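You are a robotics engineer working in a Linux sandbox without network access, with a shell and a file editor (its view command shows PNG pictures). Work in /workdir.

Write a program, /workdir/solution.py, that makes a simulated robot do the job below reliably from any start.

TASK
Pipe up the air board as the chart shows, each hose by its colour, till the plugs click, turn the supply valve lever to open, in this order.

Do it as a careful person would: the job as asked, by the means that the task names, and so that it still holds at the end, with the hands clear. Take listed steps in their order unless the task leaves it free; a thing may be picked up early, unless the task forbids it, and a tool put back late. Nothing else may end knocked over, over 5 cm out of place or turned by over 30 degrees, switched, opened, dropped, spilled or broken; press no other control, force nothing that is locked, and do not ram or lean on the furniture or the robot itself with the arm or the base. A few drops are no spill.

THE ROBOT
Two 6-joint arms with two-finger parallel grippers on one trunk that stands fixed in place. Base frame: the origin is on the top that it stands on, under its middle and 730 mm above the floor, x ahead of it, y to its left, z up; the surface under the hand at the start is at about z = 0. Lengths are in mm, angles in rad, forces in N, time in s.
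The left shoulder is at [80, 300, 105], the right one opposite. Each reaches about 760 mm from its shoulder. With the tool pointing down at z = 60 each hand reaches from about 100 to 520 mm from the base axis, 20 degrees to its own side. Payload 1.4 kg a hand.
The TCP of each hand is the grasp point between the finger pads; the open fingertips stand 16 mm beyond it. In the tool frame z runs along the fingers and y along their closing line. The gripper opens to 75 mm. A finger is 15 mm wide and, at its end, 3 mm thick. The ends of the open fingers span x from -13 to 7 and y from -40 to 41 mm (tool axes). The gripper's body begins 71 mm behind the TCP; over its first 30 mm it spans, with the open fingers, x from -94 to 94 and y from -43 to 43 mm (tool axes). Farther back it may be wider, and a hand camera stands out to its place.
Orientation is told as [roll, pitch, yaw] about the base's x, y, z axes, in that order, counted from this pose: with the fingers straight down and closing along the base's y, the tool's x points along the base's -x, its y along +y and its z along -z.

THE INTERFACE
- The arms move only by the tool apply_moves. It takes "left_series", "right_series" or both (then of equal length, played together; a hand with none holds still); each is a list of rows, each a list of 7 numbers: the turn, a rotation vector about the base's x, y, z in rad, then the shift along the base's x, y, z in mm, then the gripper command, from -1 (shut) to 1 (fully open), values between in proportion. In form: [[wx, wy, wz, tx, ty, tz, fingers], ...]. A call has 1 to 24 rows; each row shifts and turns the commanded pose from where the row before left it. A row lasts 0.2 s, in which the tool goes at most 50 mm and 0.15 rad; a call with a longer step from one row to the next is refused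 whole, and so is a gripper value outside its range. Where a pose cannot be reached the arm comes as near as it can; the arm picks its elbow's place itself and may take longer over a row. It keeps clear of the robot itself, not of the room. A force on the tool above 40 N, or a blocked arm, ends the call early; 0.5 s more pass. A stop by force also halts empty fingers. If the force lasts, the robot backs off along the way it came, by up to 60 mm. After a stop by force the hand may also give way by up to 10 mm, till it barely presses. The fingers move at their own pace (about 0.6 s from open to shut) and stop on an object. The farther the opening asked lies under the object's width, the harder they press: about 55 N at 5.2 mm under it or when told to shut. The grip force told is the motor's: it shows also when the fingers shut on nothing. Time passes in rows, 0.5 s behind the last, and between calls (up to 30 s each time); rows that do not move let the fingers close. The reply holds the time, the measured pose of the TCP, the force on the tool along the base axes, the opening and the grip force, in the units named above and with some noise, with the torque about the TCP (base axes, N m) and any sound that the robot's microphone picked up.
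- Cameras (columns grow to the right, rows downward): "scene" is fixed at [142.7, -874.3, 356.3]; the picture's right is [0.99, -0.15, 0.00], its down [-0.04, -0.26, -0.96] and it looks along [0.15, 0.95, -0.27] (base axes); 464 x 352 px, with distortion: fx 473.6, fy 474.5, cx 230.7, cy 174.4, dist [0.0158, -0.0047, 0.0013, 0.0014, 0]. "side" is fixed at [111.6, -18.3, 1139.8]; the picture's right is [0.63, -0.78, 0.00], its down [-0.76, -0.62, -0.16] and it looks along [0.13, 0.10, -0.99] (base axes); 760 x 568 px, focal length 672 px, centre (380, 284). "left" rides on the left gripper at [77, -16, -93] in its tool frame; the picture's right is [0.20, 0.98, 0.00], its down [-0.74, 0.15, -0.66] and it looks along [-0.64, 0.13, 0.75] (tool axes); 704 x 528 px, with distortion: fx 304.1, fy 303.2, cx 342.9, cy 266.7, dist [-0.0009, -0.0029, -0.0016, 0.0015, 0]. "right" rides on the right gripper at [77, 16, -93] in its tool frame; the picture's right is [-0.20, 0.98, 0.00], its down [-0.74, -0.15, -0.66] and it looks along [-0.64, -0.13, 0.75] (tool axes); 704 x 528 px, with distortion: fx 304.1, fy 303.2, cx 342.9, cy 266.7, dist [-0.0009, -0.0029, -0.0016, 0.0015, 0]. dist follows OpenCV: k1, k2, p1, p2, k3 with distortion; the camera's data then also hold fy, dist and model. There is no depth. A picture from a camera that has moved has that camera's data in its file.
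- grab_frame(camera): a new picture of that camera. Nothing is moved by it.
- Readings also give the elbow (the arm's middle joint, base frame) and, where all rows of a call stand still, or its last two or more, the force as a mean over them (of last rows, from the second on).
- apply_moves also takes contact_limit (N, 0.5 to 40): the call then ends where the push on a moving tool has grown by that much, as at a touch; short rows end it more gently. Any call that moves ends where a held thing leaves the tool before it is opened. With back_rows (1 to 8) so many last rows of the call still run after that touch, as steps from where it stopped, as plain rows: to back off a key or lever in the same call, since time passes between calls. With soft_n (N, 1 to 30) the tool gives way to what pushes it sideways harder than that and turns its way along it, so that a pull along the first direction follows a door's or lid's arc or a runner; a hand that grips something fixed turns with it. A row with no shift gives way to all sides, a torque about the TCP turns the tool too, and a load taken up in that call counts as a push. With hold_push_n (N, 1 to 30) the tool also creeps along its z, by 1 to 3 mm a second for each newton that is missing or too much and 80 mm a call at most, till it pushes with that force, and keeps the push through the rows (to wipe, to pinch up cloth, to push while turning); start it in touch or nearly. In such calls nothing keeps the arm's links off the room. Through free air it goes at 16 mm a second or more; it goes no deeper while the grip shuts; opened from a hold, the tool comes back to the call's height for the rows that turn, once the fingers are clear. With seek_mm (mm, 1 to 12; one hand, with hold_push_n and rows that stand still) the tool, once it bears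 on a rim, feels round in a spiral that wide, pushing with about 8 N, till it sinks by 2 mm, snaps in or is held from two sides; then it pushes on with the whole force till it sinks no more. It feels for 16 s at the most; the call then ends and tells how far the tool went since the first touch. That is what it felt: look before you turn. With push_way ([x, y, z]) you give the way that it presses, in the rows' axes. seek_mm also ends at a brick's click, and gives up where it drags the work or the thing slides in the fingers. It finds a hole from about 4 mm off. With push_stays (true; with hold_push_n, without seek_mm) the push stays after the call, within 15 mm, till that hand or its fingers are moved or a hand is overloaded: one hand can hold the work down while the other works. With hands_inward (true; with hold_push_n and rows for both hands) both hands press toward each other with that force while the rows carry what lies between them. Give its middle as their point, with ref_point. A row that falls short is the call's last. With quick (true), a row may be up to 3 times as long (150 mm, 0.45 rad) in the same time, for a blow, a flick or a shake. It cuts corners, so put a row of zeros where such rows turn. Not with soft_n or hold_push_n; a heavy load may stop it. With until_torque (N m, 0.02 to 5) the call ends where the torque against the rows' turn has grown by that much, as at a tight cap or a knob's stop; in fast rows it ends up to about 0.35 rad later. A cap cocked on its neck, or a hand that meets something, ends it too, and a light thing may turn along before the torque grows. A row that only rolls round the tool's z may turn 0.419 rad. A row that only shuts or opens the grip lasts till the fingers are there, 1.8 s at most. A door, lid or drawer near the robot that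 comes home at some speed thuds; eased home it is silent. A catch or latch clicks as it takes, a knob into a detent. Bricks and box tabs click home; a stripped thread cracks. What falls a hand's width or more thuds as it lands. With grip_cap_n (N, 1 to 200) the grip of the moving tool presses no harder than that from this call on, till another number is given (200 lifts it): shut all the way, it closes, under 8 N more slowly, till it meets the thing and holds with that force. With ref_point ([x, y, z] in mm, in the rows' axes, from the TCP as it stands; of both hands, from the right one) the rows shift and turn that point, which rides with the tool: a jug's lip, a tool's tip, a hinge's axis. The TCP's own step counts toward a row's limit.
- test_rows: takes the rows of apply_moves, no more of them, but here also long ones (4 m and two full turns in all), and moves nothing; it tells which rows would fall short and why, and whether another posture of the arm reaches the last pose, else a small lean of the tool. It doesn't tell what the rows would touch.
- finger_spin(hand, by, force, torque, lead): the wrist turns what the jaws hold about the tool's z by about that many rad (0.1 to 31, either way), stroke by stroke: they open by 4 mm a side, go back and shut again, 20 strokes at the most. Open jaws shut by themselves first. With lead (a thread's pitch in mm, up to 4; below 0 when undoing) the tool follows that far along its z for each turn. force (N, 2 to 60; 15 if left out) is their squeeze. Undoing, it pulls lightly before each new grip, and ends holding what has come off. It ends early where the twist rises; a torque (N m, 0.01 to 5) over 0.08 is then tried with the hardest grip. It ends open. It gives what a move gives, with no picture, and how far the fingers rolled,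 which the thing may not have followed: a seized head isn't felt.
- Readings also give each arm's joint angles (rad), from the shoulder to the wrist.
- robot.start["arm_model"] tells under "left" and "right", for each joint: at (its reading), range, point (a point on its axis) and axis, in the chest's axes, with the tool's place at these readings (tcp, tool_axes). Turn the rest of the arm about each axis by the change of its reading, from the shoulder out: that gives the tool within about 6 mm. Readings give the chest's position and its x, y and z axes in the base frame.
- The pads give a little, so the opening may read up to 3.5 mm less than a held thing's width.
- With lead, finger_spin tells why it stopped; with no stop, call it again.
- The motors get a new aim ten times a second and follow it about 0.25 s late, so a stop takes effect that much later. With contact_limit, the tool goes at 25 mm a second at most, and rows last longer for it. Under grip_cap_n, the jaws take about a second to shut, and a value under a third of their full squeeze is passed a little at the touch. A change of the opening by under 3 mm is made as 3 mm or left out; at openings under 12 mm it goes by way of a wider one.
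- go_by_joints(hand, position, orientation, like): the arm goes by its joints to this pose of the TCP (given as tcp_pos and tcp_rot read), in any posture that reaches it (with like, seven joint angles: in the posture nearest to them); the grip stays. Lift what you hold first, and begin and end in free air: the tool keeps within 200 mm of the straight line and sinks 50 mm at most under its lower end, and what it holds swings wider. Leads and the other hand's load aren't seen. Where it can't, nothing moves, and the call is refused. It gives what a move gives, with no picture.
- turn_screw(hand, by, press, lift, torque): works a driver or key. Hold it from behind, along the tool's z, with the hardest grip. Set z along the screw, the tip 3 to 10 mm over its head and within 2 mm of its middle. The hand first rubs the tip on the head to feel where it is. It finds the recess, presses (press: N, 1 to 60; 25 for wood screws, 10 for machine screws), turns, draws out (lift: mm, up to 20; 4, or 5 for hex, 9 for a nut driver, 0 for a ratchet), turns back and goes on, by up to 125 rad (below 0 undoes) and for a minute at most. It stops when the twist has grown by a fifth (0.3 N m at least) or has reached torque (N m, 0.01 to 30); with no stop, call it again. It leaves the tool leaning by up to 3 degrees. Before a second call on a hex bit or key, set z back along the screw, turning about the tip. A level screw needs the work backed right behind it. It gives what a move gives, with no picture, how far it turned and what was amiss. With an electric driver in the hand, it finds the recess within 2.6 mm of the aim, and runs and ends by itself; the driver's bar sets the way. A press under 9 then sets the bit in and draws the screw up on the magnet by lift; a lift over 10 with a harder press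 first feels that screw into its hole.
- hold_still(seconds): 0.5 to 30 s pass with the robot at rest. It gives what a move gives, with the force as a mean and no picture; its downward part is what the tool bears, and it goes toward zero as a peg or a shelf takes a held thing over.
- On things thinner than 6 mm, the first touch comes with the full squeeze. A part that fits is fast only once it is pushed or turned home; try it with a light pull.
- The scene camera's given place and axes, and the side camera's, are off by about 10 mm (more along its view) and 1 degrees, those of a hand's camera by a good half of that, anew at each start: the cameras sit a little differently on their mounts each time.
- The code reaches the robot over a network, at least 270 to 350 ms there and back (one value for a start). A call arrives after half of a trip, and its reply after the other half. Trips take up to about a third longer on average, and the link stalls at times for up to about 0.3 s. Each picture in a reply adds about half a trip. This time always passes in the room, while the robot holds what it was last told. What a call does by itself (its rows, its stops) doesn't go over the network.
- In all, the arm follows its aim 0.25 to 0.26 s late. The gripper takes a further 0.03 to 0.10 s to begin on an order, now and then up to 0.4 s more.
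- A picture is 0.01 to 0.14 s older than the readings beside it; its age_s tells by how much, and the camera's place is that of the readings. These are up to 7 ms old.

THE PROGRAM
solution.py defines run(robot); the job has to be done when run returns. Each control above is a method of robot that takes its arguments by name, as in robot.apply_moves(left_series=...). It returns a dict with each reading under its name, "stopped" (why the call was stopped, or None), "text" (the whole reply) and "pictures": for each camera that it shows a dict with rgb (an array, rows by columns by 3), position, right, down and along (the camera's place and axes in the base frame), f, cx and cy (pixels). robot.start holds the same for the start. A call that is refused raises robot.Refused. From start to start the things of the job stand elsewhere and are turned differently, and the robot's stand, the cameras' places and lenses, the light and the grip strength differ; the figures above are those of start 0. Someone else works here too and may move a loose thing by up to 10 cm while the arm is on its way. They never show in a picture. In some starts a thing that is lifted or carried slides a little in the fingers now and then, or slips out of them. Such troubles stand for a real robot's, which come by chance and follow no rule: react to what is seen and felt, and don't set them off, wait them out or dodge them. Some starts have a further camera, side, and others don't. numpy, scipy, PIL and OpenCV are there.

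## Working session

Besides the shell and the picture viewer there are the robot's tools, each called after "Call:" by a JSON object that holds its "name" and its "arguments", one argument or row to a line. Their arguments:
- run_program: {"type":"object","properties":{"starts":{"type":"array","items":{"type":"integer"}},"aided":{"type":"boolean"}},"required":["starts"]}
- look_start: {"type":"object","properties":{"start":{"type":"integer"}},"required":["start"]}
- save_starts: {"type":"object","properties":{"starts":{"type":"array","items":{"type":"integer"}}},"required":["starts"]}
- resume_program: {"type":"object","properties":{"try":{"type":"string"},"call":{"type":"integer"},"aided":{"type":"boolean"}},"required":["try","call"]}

Start 0 reads:
time: 0.0
left_tcp_pos: [397.3, 294.9, 124.2]
left_tcp_rot: [-0.008, 0.016, 0.002]
left_contact_force: [-0.4, -0.1, 0.0]
left_torque: [0.0, -0.02, 0.02]
left_width: 75.1
left_finger_force: 0.1
left_joint angles: [0.009, 0.447, 0.0, 1.283, 1.429, 1.56, 0.01]
left_elbow: [193.8, 299.0, 343.1]
right_tcp_pos: [398.7, -295.9, 125.5]
right_tcp_rot: [0.007, 0.028, 0.005]
right_contact_force: [0.8, -0.5, 0.7]
right_torque: [-0.01, 0.01, -0.02]
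right_width: 75.1
right_finger_force: 0.1
right_joint angles: [0.009, 0.464, 0.0, 1.255, 1.45, 1.564, 0.003]
right_elbow: [198.0, -299.0, 341.0]
chest position: [0.0, 0.1, 105.1]
chest axes: [[1.0, 0.0, 0.0], [0.0, 1.0, 0.0], [0.0, 0.0, 1.0]]
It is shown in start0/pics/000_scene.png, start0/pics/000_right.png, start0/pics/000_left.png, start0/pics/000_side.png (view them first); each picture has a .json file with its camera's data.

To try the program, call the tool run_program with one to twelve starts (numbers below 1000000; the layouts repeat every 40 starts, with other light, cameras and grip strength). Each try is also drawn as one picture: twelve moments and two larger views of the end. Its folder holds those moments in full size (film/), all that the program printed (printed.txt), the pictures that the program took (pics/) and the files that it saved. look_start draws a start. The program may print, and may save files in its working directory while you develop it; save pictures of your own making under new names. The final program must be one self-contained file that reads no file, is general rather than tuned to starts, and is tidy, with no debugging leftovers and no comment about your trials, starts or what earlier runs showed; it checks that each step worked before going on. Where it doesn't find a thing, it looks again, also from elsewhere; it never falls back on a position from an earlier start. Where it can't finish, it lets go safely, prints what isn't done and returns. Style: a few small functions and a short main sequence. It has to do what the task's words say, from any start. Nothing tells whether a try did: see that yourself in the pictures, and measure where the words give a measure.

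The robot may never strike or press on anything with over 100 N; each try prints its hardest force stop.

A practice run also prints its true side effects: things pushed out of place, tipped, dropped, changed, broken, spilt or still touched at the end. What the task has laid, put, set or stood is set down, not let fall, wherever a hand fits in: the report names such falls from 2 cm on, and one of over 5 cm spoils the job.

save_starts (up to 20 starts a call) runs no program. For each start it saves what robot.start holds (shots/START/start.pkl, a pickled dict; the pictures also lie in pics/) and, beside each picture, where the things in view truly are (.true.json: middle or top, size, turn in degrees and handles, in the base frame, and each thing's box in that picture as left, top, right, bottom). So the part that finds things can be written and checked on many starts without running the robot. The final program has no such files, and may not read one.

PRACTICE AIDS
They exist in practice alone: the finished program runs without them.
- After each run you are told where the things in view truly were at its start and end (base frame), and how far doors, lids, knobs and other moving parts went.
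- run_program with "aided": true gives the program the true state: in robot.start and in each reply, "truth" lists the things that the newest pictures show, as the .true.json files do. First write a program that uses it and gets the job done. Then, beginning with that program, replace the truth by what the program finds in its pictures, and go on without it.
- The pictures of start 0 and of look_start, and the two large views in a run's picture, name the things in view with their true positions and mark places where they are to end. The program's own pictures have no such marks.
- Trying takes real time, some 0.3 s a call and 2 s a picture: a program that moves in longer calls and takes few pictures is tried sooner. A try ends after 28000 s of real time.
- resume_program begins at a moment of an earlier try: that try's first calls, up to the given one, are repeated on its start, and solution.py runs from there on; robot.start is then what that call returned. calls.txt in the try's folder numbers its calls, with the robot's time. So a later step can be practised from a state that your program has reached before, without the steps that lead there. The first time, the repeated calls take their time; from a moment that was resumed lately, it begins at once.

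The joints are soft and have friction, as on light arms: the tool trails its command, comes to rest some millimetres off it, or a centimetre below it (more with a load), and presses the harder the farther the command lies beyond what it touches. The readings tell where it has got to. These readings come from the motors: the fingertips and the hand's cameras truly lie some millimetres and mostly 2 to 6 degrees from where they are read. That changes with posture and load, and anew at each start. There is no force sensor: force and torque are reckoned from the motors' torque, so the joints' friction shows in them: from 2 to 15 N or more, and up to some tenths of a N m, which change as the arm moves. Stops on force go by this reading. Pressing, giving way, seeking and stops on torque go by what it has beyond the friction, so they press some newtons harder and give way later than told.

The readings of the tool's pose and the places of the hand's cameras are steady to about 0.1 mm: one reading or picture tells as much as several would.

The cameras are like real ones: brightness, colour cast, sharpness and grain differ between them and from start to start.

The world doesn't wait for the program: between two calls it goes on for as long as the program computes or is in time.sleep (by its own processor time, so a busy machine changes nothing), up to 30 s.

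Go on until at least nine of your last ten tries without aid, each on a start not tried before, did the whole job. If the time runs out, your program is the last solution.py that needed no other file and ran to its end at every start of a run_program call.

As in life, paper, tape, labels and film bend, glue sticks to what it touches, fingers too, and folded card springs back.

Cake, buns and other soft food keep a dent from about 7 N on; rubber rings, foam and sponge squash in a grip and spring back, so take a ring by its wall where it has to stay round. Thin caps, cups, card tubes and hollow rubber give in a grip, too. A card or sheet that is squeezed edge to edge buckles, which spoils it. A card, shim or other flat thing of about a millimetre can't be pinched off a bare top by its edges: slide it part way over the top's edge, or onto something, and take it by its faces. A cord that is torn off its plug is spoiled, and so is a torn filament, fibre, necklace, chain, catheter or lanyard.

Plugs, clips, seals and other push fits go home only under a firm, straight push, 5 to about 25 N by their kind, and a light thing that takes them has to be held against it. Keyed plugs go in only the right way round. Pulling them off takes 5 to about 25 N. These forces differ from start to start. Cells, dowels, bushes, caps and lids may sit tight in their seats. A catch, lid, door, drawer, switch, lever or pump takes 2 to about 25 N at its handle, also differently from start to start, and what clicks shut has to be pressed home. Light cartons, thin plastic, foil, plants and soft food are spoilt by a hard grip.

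```bash
cd /workdir; ls -laR . | head -50; for f in start0/pics/*.json; do echo $f; cat $f; echo; done; nproc; free -g; python3 -V
```

```text
.:
total 16
drwxr-xr-x  4 agent agent 4096 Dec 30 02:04 .
drwxr-xr-x 22 root  root  4096 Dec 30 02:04 ..
drwxr-xr-x  2 agent agent 4096 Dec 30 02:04 pics
drwxr-xr-x  3 agent agent 4096 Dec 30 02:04 start0

./pics:
total 8
drwxr-xr-x 2 agent agent 4096 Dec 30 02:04 .
drwxr-xr-x 4 agent agent 4096 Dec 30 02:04 ..

./start0:
total 12
drwxr-xr-x 3 agent agent 4096 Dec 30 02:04 .
drwxr-xr-x 4 agent agent 4096 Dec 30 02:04 ..
drwxr-xr-x 2 agent agent 4096 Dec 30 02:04 pics

./start0/pics:
total 1720
drwxr-xr-x 2 agent agent   4096 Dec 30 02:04 .
drwxr-xr-x 3 agent agent   4096 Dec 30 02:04 ..
-rw-r--r-- 1 agent agent    276 Jan  1  1970 000_left.json
-rw-r--r-- 1 agent agent 443394 Jan  1  1970 000_left.png
-rw-r--r-- 1 agent agent    277 Jan  1  1970 000_right.json
-rw-r--r-- 1 agent agent 434255 Jan  1  1970 000_right.png
-rw-r--r-- 1 agent agent    274 Jan  1  1970 000_scene.json
-rw-r--r-- 1 agent agent 227171 Jan  1  1970 000_scene.png
-rw-r--r-- 1 agent agent    194 Jan  1  1970 000_side.json
-rw-r--r-- 1 agent agent 620878 Jan  1  1970 000_side.png
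start0/pics/000_left.json
{"position": [321.4, 280.9, 218.6], "right": [-0.2062, 0.9785, -0.0061], "down": [0.7491, 0.1618, 0.6424], "along": [0.6295, 0.1279, -0.7664], "f": 304.1, "cx": 342.9, "cy": 266.7, "fy": 303.2, "dist": [-0.0009, -0.0029, -0.0016, 0.0015, 0], "model": "radial", "age_s": 0.046}
start0/pics/000_right.json
{"position": [323.7, -279.5, 220.4], "right": [0.1961, 0.9806, 0.0008], "down": [0.7583, -0.1522, 0.6339], "along": [0.6217, -0.1237, -0.7735], "f": 304.1, "cx": 342.9, "cy": 266.7, "fy": 303.2, "dist": [-0.0009, -0.0029, -0.0016, 0.0015, 0], "model": "radial", "age_s": 0.033}
start0/pics/000_scene.json
{"position": [142.7, -874.3, 356.3], "right": [0.9884, -0.1519, 0.0], "down": [-0.0405, -0.2638, -0.9637], "along": [0.1464, 0.9526, -0.2669], "f": 473.6, "cx": 230.7, "cy": 174.4, "fy": 474.5, "dist": [0.0158, -0.0047, 0.0013, 0.0014, 0], "model": "radial", "age_s": 0.046}
start0/pics/000_side.json
{"position": [111.6, -18.3, 1139.8], "right": [0.632, -0.775, 0.0], "down": [-0.7648, -0.6236, -0.1619], "along": [0.1254, 0.1023, -0.9868], "f": 672.1, "cx": 380.0, "cy": 284.0, "age_s": 0.023}
2
               total        used        free      shared  buff/cache   available
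Mem:               3           0           3           0           0           3
Swap:              0           0           0
Python 3.13.15
```

View /workdir/start0/pics/000_scene.png

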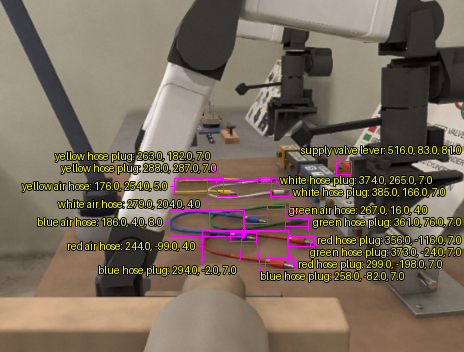

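View /workdir/start0/pics/000_side.png

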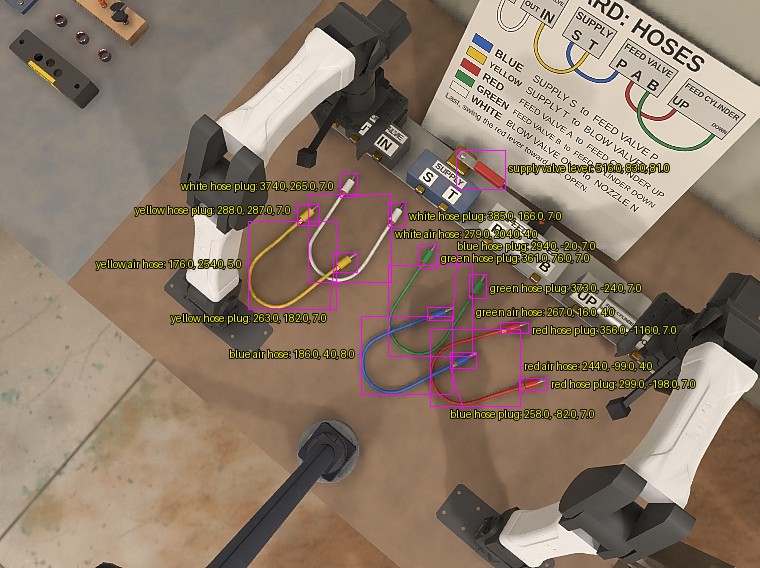

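View /workdir/start0/pics/000_left.png

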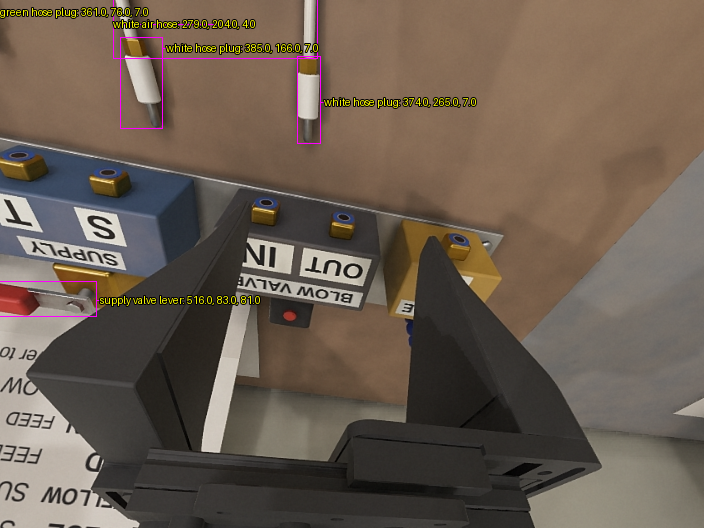

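View /workdir/start0/pics/000_right.png

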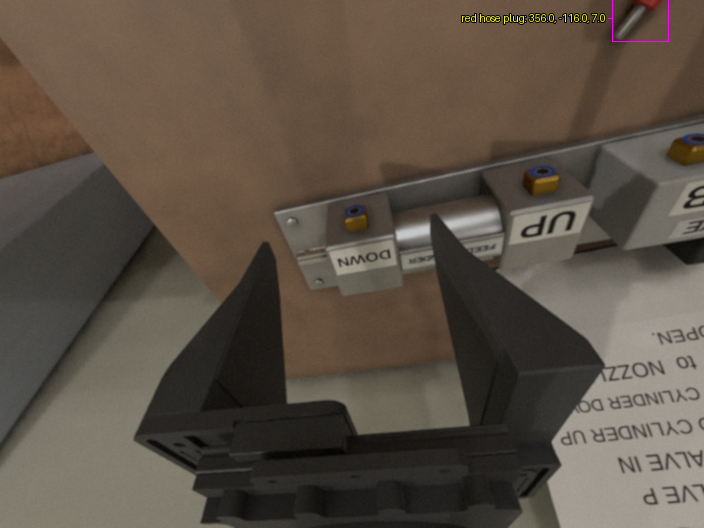

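Call:
{"name": "save_starts", "arguments": {
  "starts": [0,1,2,3,4,5,6,7,8,9,10,11,12,13,14,15,16,17,18,19]
}}

```text
shots/0: start.pkl, pics/000_scene.true.json, pics/000_right.true.json, pics/000_left.true.json, pics/000_side.true.json
shots/1: start.pkl, pics/000_scene.true.json, pics/000_right.true.json, pics/000_left.true.json, pics/000_side.true.json
shots/2: start.pkl, pics/000_scene.true.json, pics/000_right.true.json, pics/000_left.true.json, pics/000_side.true.json
shots/3: start.pkl, pics/000_scene.true.json, pics/000_right.true.json, pics/000_left.true.json, pics/000_side.true.json
shots/4: start.pkl, pics/000_scene.true.json, pics/000_right.true.json, pics/000_left.true.json, pics/000_side.true.json
shots/5: start.pkl, pics/000_scene.true.json, pics/000_right.true.json, pics/000_left.true.json, pics/000_side.true.json
shots/6: start.pkl, pics/000_scene.true.json, pics/000_right.true.json, pics/000_left.true.json, pics/000_side.true.json
shots/7: start.pkl, pics/000_scene.true.json, pics/000_right.true.json, pics/000_left.true.json, pics/000_side.true.json
shots/8: start.pkl, pics/000_scene.true.json, pics/000_right.true.json, pics/000_left.true.json, pics/000_side.true.json
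shots/9: start.pkl, pics/000_scene.true.json, pics/000_right.true.json, pics/000_left.true.json, pics/000_side.true.json
shots/10: start.pkl, pics/000_scene.true.json, pics/000_right.true.json, pics/000_left.true.json, pics/000_side.true.json
shots/11: start.pkl, pics/000_scene.true.json, pics/000_right.true.json, pics/000_left.true.json, pics/000_side.true.json
shots/12: start.pkl, pics/000_scene.true.json, pics/000_right.true.json, pics/000_left.true.json, pics/000_side.true.json
shots/13: start.pkl, pics/000_scene.true.json, pics/000_right.true.json, pics/000_left.true.json, pics/000_side.true.json
shots/14: start.pkl, pics/000_scene.true.json, pics/000_right.true.json, pics/000_left.true.json, pics/000_side.true.json
shots/15: start.pkl, pics/000_scene.true.json, pics/000_right.true.json, pics/000_left.true.json, pics/000_side.true.json
shots/16: start.pkl, pics/000_scene.true.json, pics/000_right.true.json, pics/000_left.true.json, pics/000_side.true.json
shots/17: start.pkl, pics/000_scene.true.json, pics/000_right.true.json, pics/000_left.true.json, pics/000_side.true.json
shots/18: start.pkl, pics/000_scene.true.json, pics/000_right.true.json, pics/000_left.true.json, pics/000_side.true.json
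shots/19: start.pkl, pics/000_scene.true.json, pics/000_right.true.json, pics/000_left.true.json, pics/000_side.true.json
```

```bash
cd /workdir; ls shots/0 shots/0/pics; cat shots/0/pics/000_side.true.json; echo; python3 -c "
import pickle
d=pickle.load(open('shots/0/start.pkl','rb'))
for k,v in d.items():
    if k=='pictures':
        for c,p in v.items(): print(c,{a:(b if a!='rgb' else b.shape) for a,b in p.items()})
    else: print(k,repr(v))
"; for i in $(seq 0 19); do ls shots/$i/pics | grep png | tr '\n' ' '; echo; done; pip list 2>/dev/null
```

```text
shots/0:
pics
start.pkl

shots/0/pics:
000_left.json
000_left.png
000_left.true.json
000_right.json
000_right.png
000_right.true.json
000_scene.json
000_scene.png
000_scene.true.json
000_side.json
000_side.png
000_side.true.json
{"time_s": 0.0, "things": [{"name": "yellow air hose", "centre": [176.0, 254.0, 5.0], "corners": [[241.0, 187.0, 9.0], [265.0, 290.0, 7.0], [140.0, 297.0, 3.0], [123.0, 229.0, 4.0]], "top_z": 9.0, "box": [248, 221, 336, 309]}, {"name": "yellow hose plug", "centre": [288.0, 287.0, 7.0], "size": [13.0, 13.0, 47.0], "yaw": -98.0, "tilt": 90, "foot_top_z": [0.0, 13.0], "box": [297, 204, 319, 225]}, {"name": "yellow hose plug", "centre": [263.0, 182.0, 7.0], "size": [13.0, 13.0, 47.0], "yaw": -103.0, "tilt": 86, "foot_top_z": [-1.0, 15.0], "box": [333, 252, 357, 272]}, {"name": "white air hose", "centre": [279.0, 204.0, 4.0], "corners": [[238.0, 164.0, 3.0], [363.0, 163.0, 7.0], [352.0, 263.0, 7.0], [230.0, 234.0, 3.0]], "top_z": 7.0, "box": [308, 194, 391, 282]}, {"name": "white hose plug", "centre": [374.0, 265.0, 7.0], "size": [13.0, 13.0, 47.0], "yaw": -84.0, "tilt": 90, "foot_top_z": [0.0, 13.0], "box": [340, 173, 357, 197]}, {"name": "white hose plug", "centre": [385.0, 166.0, 7.0], "size":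 [13.0, 13.0, 47.0], "yaw": -83.0, "tilt": 90, "foot_top_z": [0.0, 13.0], "box": [388, 202, 405, 226]}, {"name": "green air hose", "centre": [267.0, 16.0, 4.0], "corners": [[225.0, -25.0, 3.0], [351.0, -26.0, 7.0], [339.0, 74.0, 7.0], [217.0, 46.0, 3.0]], "top_z": 7.0, "box": [388, 265, 472, 356]}, {"name": "green hose plug", "centre": [361.0, 76.0, 7.0], "size": [13.0, 13.0, 47.0], "yaw": -85.0, "tilt": 90, "foot_top_z": [0.0, 13.0], "box": [419, 244, 437, 268]}, {"name": "green hose plug", "centre": [373.0, -24.0, 7.0], "size": [13.0, 13.0, 47.0], "yaw": -84.0, "tilt": 90, "foot_top_z": [0.0, 13.0], "box": [469, 274, 486, 298]}, {"name": "blue air hose", "centre": [186.0, 4.0, 8.0], "corners": [[237.0, -73.0, 9.0], [275.0, 9.0, 8.0], [159.0, 56.0, 8.0], [130.0, -8.0, 6.0]], "top_z": 9.0, "box": [361, 316, 452, 394]}, {"name": "blue hose plug", "centre": [294.0, -2.0, 7.0], "size": [13.0, 13.0, 47.0], "yaw": -120.0, "tilt": 86, "foot_top_z": [-1.0, 15.0], "box": [427, 307, 453, 320]}, {"name": "blue hose plug", "centre": [258.0, -82.0, 7.0], "size": [13.0, 13.0, 47.0], "yaw": -115.0, "tilt": 86, "foot_top_z": [-1.0, 15.0], "box": [450, 352, 476, 368]}, {"name": "red air hose", "centre": [244.0, -99.0, 4.0], "corners": [[280.0, -185.0, 7.0], [337.0, -103.0, 7.0], [227.0, -44.0, 3.0], [186.0, -102.0, 3.0]], "top_z": 7.0, "box": [430, 329, 520, 406]}, {"name": "red hose plug", "centre": [356.0, -116.0, 7.0], "size": [13.0, 13.0, 47.0], "yaw": -125.0, "tilt": 90, "foot_top_z": [0.0, 13.0], "box": [500, 322, 528, 333]}, {"name": "red hose plug", "centre": [299.0, -198.0, 7.0], "size": [13.0, 13.0, 47.0], "yaw": -125.0, "tilt": 90, "foot_top_z": [0.0, 13.0], "box": [519, 378, 547, 390]}, {"name": "supply valve lever", "centre": [516.0, 83.0, 81.0], "handles": [[516.0, 72.0, 83.0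]], "moves": "turns", "axis": [0.0, 0.0, -1.0], "pivot": [516.0, 130.0, 78.0], "now": 0.0, "shut_open": [0.0, 90.0], "box": [456, 150, 505, 189]}]}
stopped None
text 'time: 0.0\nleft_tcp_pos: [397.3, 294.9, 124.2]\nleft_tcp_rot: [-0.008, 0.016, 0.002]\nleft_contact_force: [-0.4, -0.1, 0.0]\nleft_torque: [0.0, -0.02, 0.02]\nleft_width: 75.1\nleft_finger_force: 0.1\nleft_joint angles: [0.009, 0.447, 0.0, 1.283, 1.429, 1.56, 0.01]\nleft_elbow: [193.8, 299.0, 343.1]\nright_tcp_pos: [398.7, -295.9, 125.5]\nright_tcp_rot: [0.007, 0.028, 0.005]\nright_contact_force: [0.8, -0.5, 0.7]\nright_torque: [-0.01, 0.01, -0.02]\nright_width: 75.1\nright_finger_force: 0.1\nright_joint angles: [0.009, 0.464, 0.0, 1.255, 1.45, 1.564, 0.003]\nright_elbow: [198.0, -299.0, 341.0]\nchest position: [0.0, 0.1, 105.1]\nchest axes: [[1.0, 0.0, 0.0], [0.0, 1.0, 0.0], [0.0, 0.0, 1.0]]'
time 0.0
left_tcp_pos [397.3, 294.9, 124.2]
left_tcp_rot [-0.008, 0.016, 0.002]
left_contact_force [-0.4, -0.1, 0.0]
left_torque [0.0, -0.02, 0.02]
left_width 75.1
left_finger_force 0.1
left_joint angles [0.009, 0.447, 0.0, 1.283, 1.429, 1.56, 0.01]
left_elbow [193.8, 299.0, 343.1]
right_tcp_pos [398.7, -295.9, 125.5]
right_tcp_rot [0.007, 0.028, 0.005]
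right_contact_force [0.8, -0.5, 0.7]
right_torque [-0.01, 0.01, -0.02]
right_width 75.1
right_finger_force 0.1
right_joint angles [0.009, 0.464, 0.0, 1.255, 1.45, 1.564, 0.003]
right_elbow [198.0, -299.0, 341.0]
chest position [0.0, 0.1, 105.1]
chest axes [[1.0, 0.0, 0.0], [0.0, 1.0, 0.0], [0.0, 0.0, 1.0]]
scene {'position': array([ 142.7, -874.3,  356.3]), 'right': array([ 0.9884, -0.1519,  0.    ]), 'down': array([-0.0405, -0.2638, -0.9637]), 'along': array([ 0.1464,  0.9526, -0.2669]), 'f': 473.6, 'cx': 230.7, 'cy': 174.4, 'fy': 474.5, 'dist': array([ 0.0158, -0.0047,  0.0013,  0.0014,  0.    ]), 'model': 'radial', 'age_s': 0.046, 'rgb': (352, 464, 3)}
right {'position': array([ 323.7, -279.5,  220.4]), 'right': array([1.961e-01, 9.806e-01, 8.000e-04]), 'down': array([ 0.7583, -0.1522,  0.6339]), 'along': array([ 0.6217, -0.1237, -0.7735]), 'f': 304.1, 'cx': 342.9, 'cy': 266.7, 'fy': 303.2, 'dist': array([-0.0009, -0.0029, -0.0016,  0.0015,  0.    ]), 'model': 'radial', 'age_s': 0.033, 'rgb': (528, 704, 3)}
left {'position': array([321.4, 280.9, 218.6]), 'right': array([-0.2062,  0.9785, -0.0061]), 'down': array([0.7491, 0.1618, 0.6424]), 'along': array([ 0.6295,  0.1279, -0.7664]), 'f': 304.1, 'cx': 342.9, 'cy': 266.7, 'fy': 303.2, 'dist': array([-0.0009, -0.0029, -0.0016,  0.0015,  0.    ]), 'model': 'radial', 'age_s': 0.046, 'rgb': (528, 704, 3)}
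side {'position': array([ 111.6,  -18.3, 1139.8]), 'right': array([ 0.632, -0.775,  0.   ]), 'down': array([-0.7648, -0.6236, -0.1619]), 'along': array([ 0.1254,  0.1023, -0.9868]), 'f': 672.1, 'cx': 380.0, 'cy': 284.0, 'age_s': 0.023, 'rgb': (568, 760, 3)}
arm_model {'left': {'at': [0.0089, 0.44628, 0.0, 1.28299, 1.42855, 1.5612, 0.01065], 'range': [[-2.58309, 3.01942], [-1.53589, 2.05949], [0.0, 0.0], [0.03491, 3.05433], [-1.53589, 1.53589], [0.03491, 3.10669], [-2.05949, 2.05949]], 'point': [[60.0, 300.0, -40.9], [80.0, 299.8, 0.0], [80.0, 299.8, 0.0], [193.9, 298.8, 238.2], [445.3, 296.5, 258.8], [483.6, 296.2, 184.1], [443.5, 296.2, 149.5]], 'axis': [[0.0, 0.0, -1.0], [0.009, 1.0, 0.0], [0.0, 0.0, 0.0], [0.009, 1.0, 0.0], [0.009, 1.0, 0.0], [0.9998, -0.009, -0.0163], [0.0164, 0.0095, 0.9998]], 'slides': [False, False, False, False, False, False, False], 'tcp': [397.4, 294.9, 19.2], 'tool_axes': [[-0.9999, -0.0016, 0.0164], [-0.0018, 1.0, -0.0094], [-0.0164, -0.0095, -0.9998]]}, 'right': {'at': [0.00838, 0.46426, 0.0, 1.25437, 1.45124, 1.56347, 0.00314], 'range': [[-2.58309, 3.01942], [-1.53589, 2.05949], [0.0, 0.0], [0.03491, 3.05433], [-1.53589, 1.53589], [0.03491, 3.10669], [-2.05949, 2.05949]], 'point': [[60.0, -300.0, -40.9], [80.0, -299.8, 0.0], [80.0, -299.8, 0.0], [198.2, -298.8, 236.1], [449.4, -296.7, 259.3], [486.8, -296.4, 184.3], [446.3, -296.5, 150.1]], 'axis': [[0.0, 0.0, 1.0], [-0.0083, 1.0, 0.0], [0.0, 0.0, 0.0], [-0.0083, 1.0, 0.0], [-0.0083, 1.0, 0.0], [-0.9996, -0.0083, 0.0283], [-0.0283, 0.0071, -0.9996]], 'slides': [False, False, False, False, False, False, False], 'tcp': [398.6, -295.8, 20.4], 'tool_axes': [[-0.9996, -0.0052, 0.0283], [-0.005, 1.0, 0.0072], [-0.0283, 0.0071, -0.9996]]}}
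000_left.png 000_right.png 000_scene.png 000_side.png 
000_left.png 000_right.png 000_scene.png 000_side.png 
000_left.png 000_right.png 000_scene.png 000_side.png 
000_left.png 000_right.png 000_scene.png 000_side.png 
000_left.png 000_right.png 000_scene.png 000_side.png 
000_left.png 000_right.png 000_scene.png 000_side.png 
000_left.png 000_right.png 000_scene.png 000_side.png 
000_left.png 000_right.png 000_scene.png 000_side.png 
000_left.png 000_right.png 000_scene.png 000_side.png 
000_left.png 000_right.png 000_scene.png 000_side.png 
000_left.png 000_right.png 000_scene.png 000_side.png 
000_left.png 000_right.png 000_scene.png 000_side.png 
000_left.png 000_right.png 000_scene.png 000_side.png 
000_left.png 000_right.png 000_scene.png 000_side.png 
000_left.png 000_right.png 000_scene.png 000_side.png 
000_left.png 000_right.png 000_scene.png 000_side.png 
000_left.png 000_right.png 000_scene.png 000_side.png 
000_left.png 000_right.png 000_scene.png 000_side.png 
000_left.png 000_right.png 000_scene.png 000_side.png 
000_left.png 000_right.png 000_scene.png 000_side.png 
```

Call:
{"name": "save_starts", "arguments": {
  "starts": [20,21,22,23,24,25,26,27,28,29,30,31,32,33,34,35,36,37,38,39]
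}}

```text
shots/20: start.pkl, pics/000_scene.true.json, pics/000_right.true.json, pics/000_left.true.json, pics/000_side.true.json
shots/21: start.pkl, pics/000_scene.true.json, pics/000_right.true.json, pics/000_left.true.json, pics/000_side.true.json
shots/22: start.pkl, pics/000_scene.true.json, pics/000_right.true.json, pics/000_left.true.json, pics/000_side.true.json
shots/23: start.pkl, pics/000_scene.true.json, pics/000_right.true.json, pics/000_left.true.json, pics/000_side.true.json
shots/24: start.pkl, pics/000_scene.true.json, pics/000_right.true.json, pics/000_left.true.json, pics/000_side.true.json
shots/25: start.pkl, pics/000_scene.true.json, pics/000_right.true.json, pics/000_left.true.json, pics/000_side.true.json
shots/26: start.pkl, pics/000_scene.true.json, pics/000_right.true.json, pics/000_left.true.json, pics/000_side.true.json
shots/27: start.pkl, pics/000_scene.true.json, pics/000_right.true.json, pics/000_left.true.json, pics/000_side.true.json
shots/28: start.pkl, pics/000_scene.true.json, pics/000_right.true.json, pics/000_left.true.json, pics/000_side.true.json
shots/29: start.pkl, pics/000_scene.true.json, pics/000_right.true.json, pics/000_left.true.json, pics/000_side.true.json
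shots/30: start.pkl, pics/000_scene.true.json, pics/000_right.true.json, pics/000_left.true.json, pics/000_side.true.json
shots/31: start.pkl, pics/000_scene.true.json, pics/000_right.true.json, pics/000_left.true.json, pics/000_side.true.json
shots/32: start.pkl, pics/000_scene.true.json, pics/000_right.true.json, pics/000_left.true.json, pics/000_side.true.json
shots/33: start.pkl, pics/000_scene.true.json, pics/000_right.true.json, pics/000_left.true.json, pics/000_side.true.json
shots/34: start.pkl, pics/000_scene.true.json, pics/000_right.true.json, pics/000_left.true.json, pics/000_side.true.json
shots/35: start.pkl, pics/000_scene.true.json, pics/000_right.true.json, pics/000_left.true.json, pics/000_side.true.json
shots/36: start.pkl, pics/000_scene.true.json, pics/000_right.true.json, pics/000_left.true.json, pics/000_side.true.json
shots/37: start.pkl, pics/000_scene.true.json, pics/000_right.true.json, pics/000_left.true.json, pics/000_side.true.json
shots/38: start.pkl, pics/000_scene.true.json, pics/000_right.true.json, pics/000_left.true.json, pics/000_side.true.json
shots/39: start.pkl, pics/000_scene.true.json, pics/000_right.true.json, pics/000_left.true.json, pics/000_side.true.json
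```

```bash
cd /workdir; mkdir -p v; cat > mont.py <<'E'
import sys, cv2, numpy as np
def mont(files, cols, out, scale=1.0, labels=None):
    ims=[]
    for i,f in enumerate(files):
        im=cv2.imread(f) if isinstance(f,str) else f
        if im is None: im=np.zeros((568,760,3),np.uint8)
        im=cv2.resize(im,None,fx=scale,fy=scale,interpolation=cv2.INTER_AREA if scale<1 else cv2.INTER_CUBIC)
        cv2.putText(im,str(labels[i]) if labels else str(i),(5,18),0,0.6,(0,255,255),2)
        ims.append(im)
    h=max(i.shape[0] for i in ims); w=max(i.shape[1] for i in ims)
    rows=(len(ims)+cols-1)//cols
    M=np.zeros((rows*h,cols*w,3),np.uint8)
    for i,im in enumerate(ims):
        M[(i//cols)*h:(i//cols)*h+im.shape[0],(i%cols)*w:(i%cols)*w+im.shape[1]]=im
    cv2.imwrite(out,M)
E
python3 -c "
from mont import *
mont([f'shots/{i}/pics/000_side.png' for i in range(1,7)],3,'v/a.png',0.85,list(range(1,7)))
mont([f'shots/{i}/pics/000_side.png' for i in range(7,13)],3,'v/b.png',0.85,list(range(7,13)))
"; for i in $(seq 0 39); do ls shots/$i/pics | grep -c png | tr '\n' ' '; done; python3 -c "import scipy,cv2,numpy,PIL;print(scipy.__version__,cv2.__version__,numpy.__version__,PIL.__version__)"; fc-list | head; find / -name "*.ttf" 2>/dev/null | head
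```

```text
4 4 4 4 4 4 4 4 4 4 4 4 4 4 4 4 4 4 4 4 4 4 4 4 4 4 4 4 4 4 4 4 4 4 4 4 4 4 4 4 1.16.1 4.12.0 2.3.5 12.3.0
```

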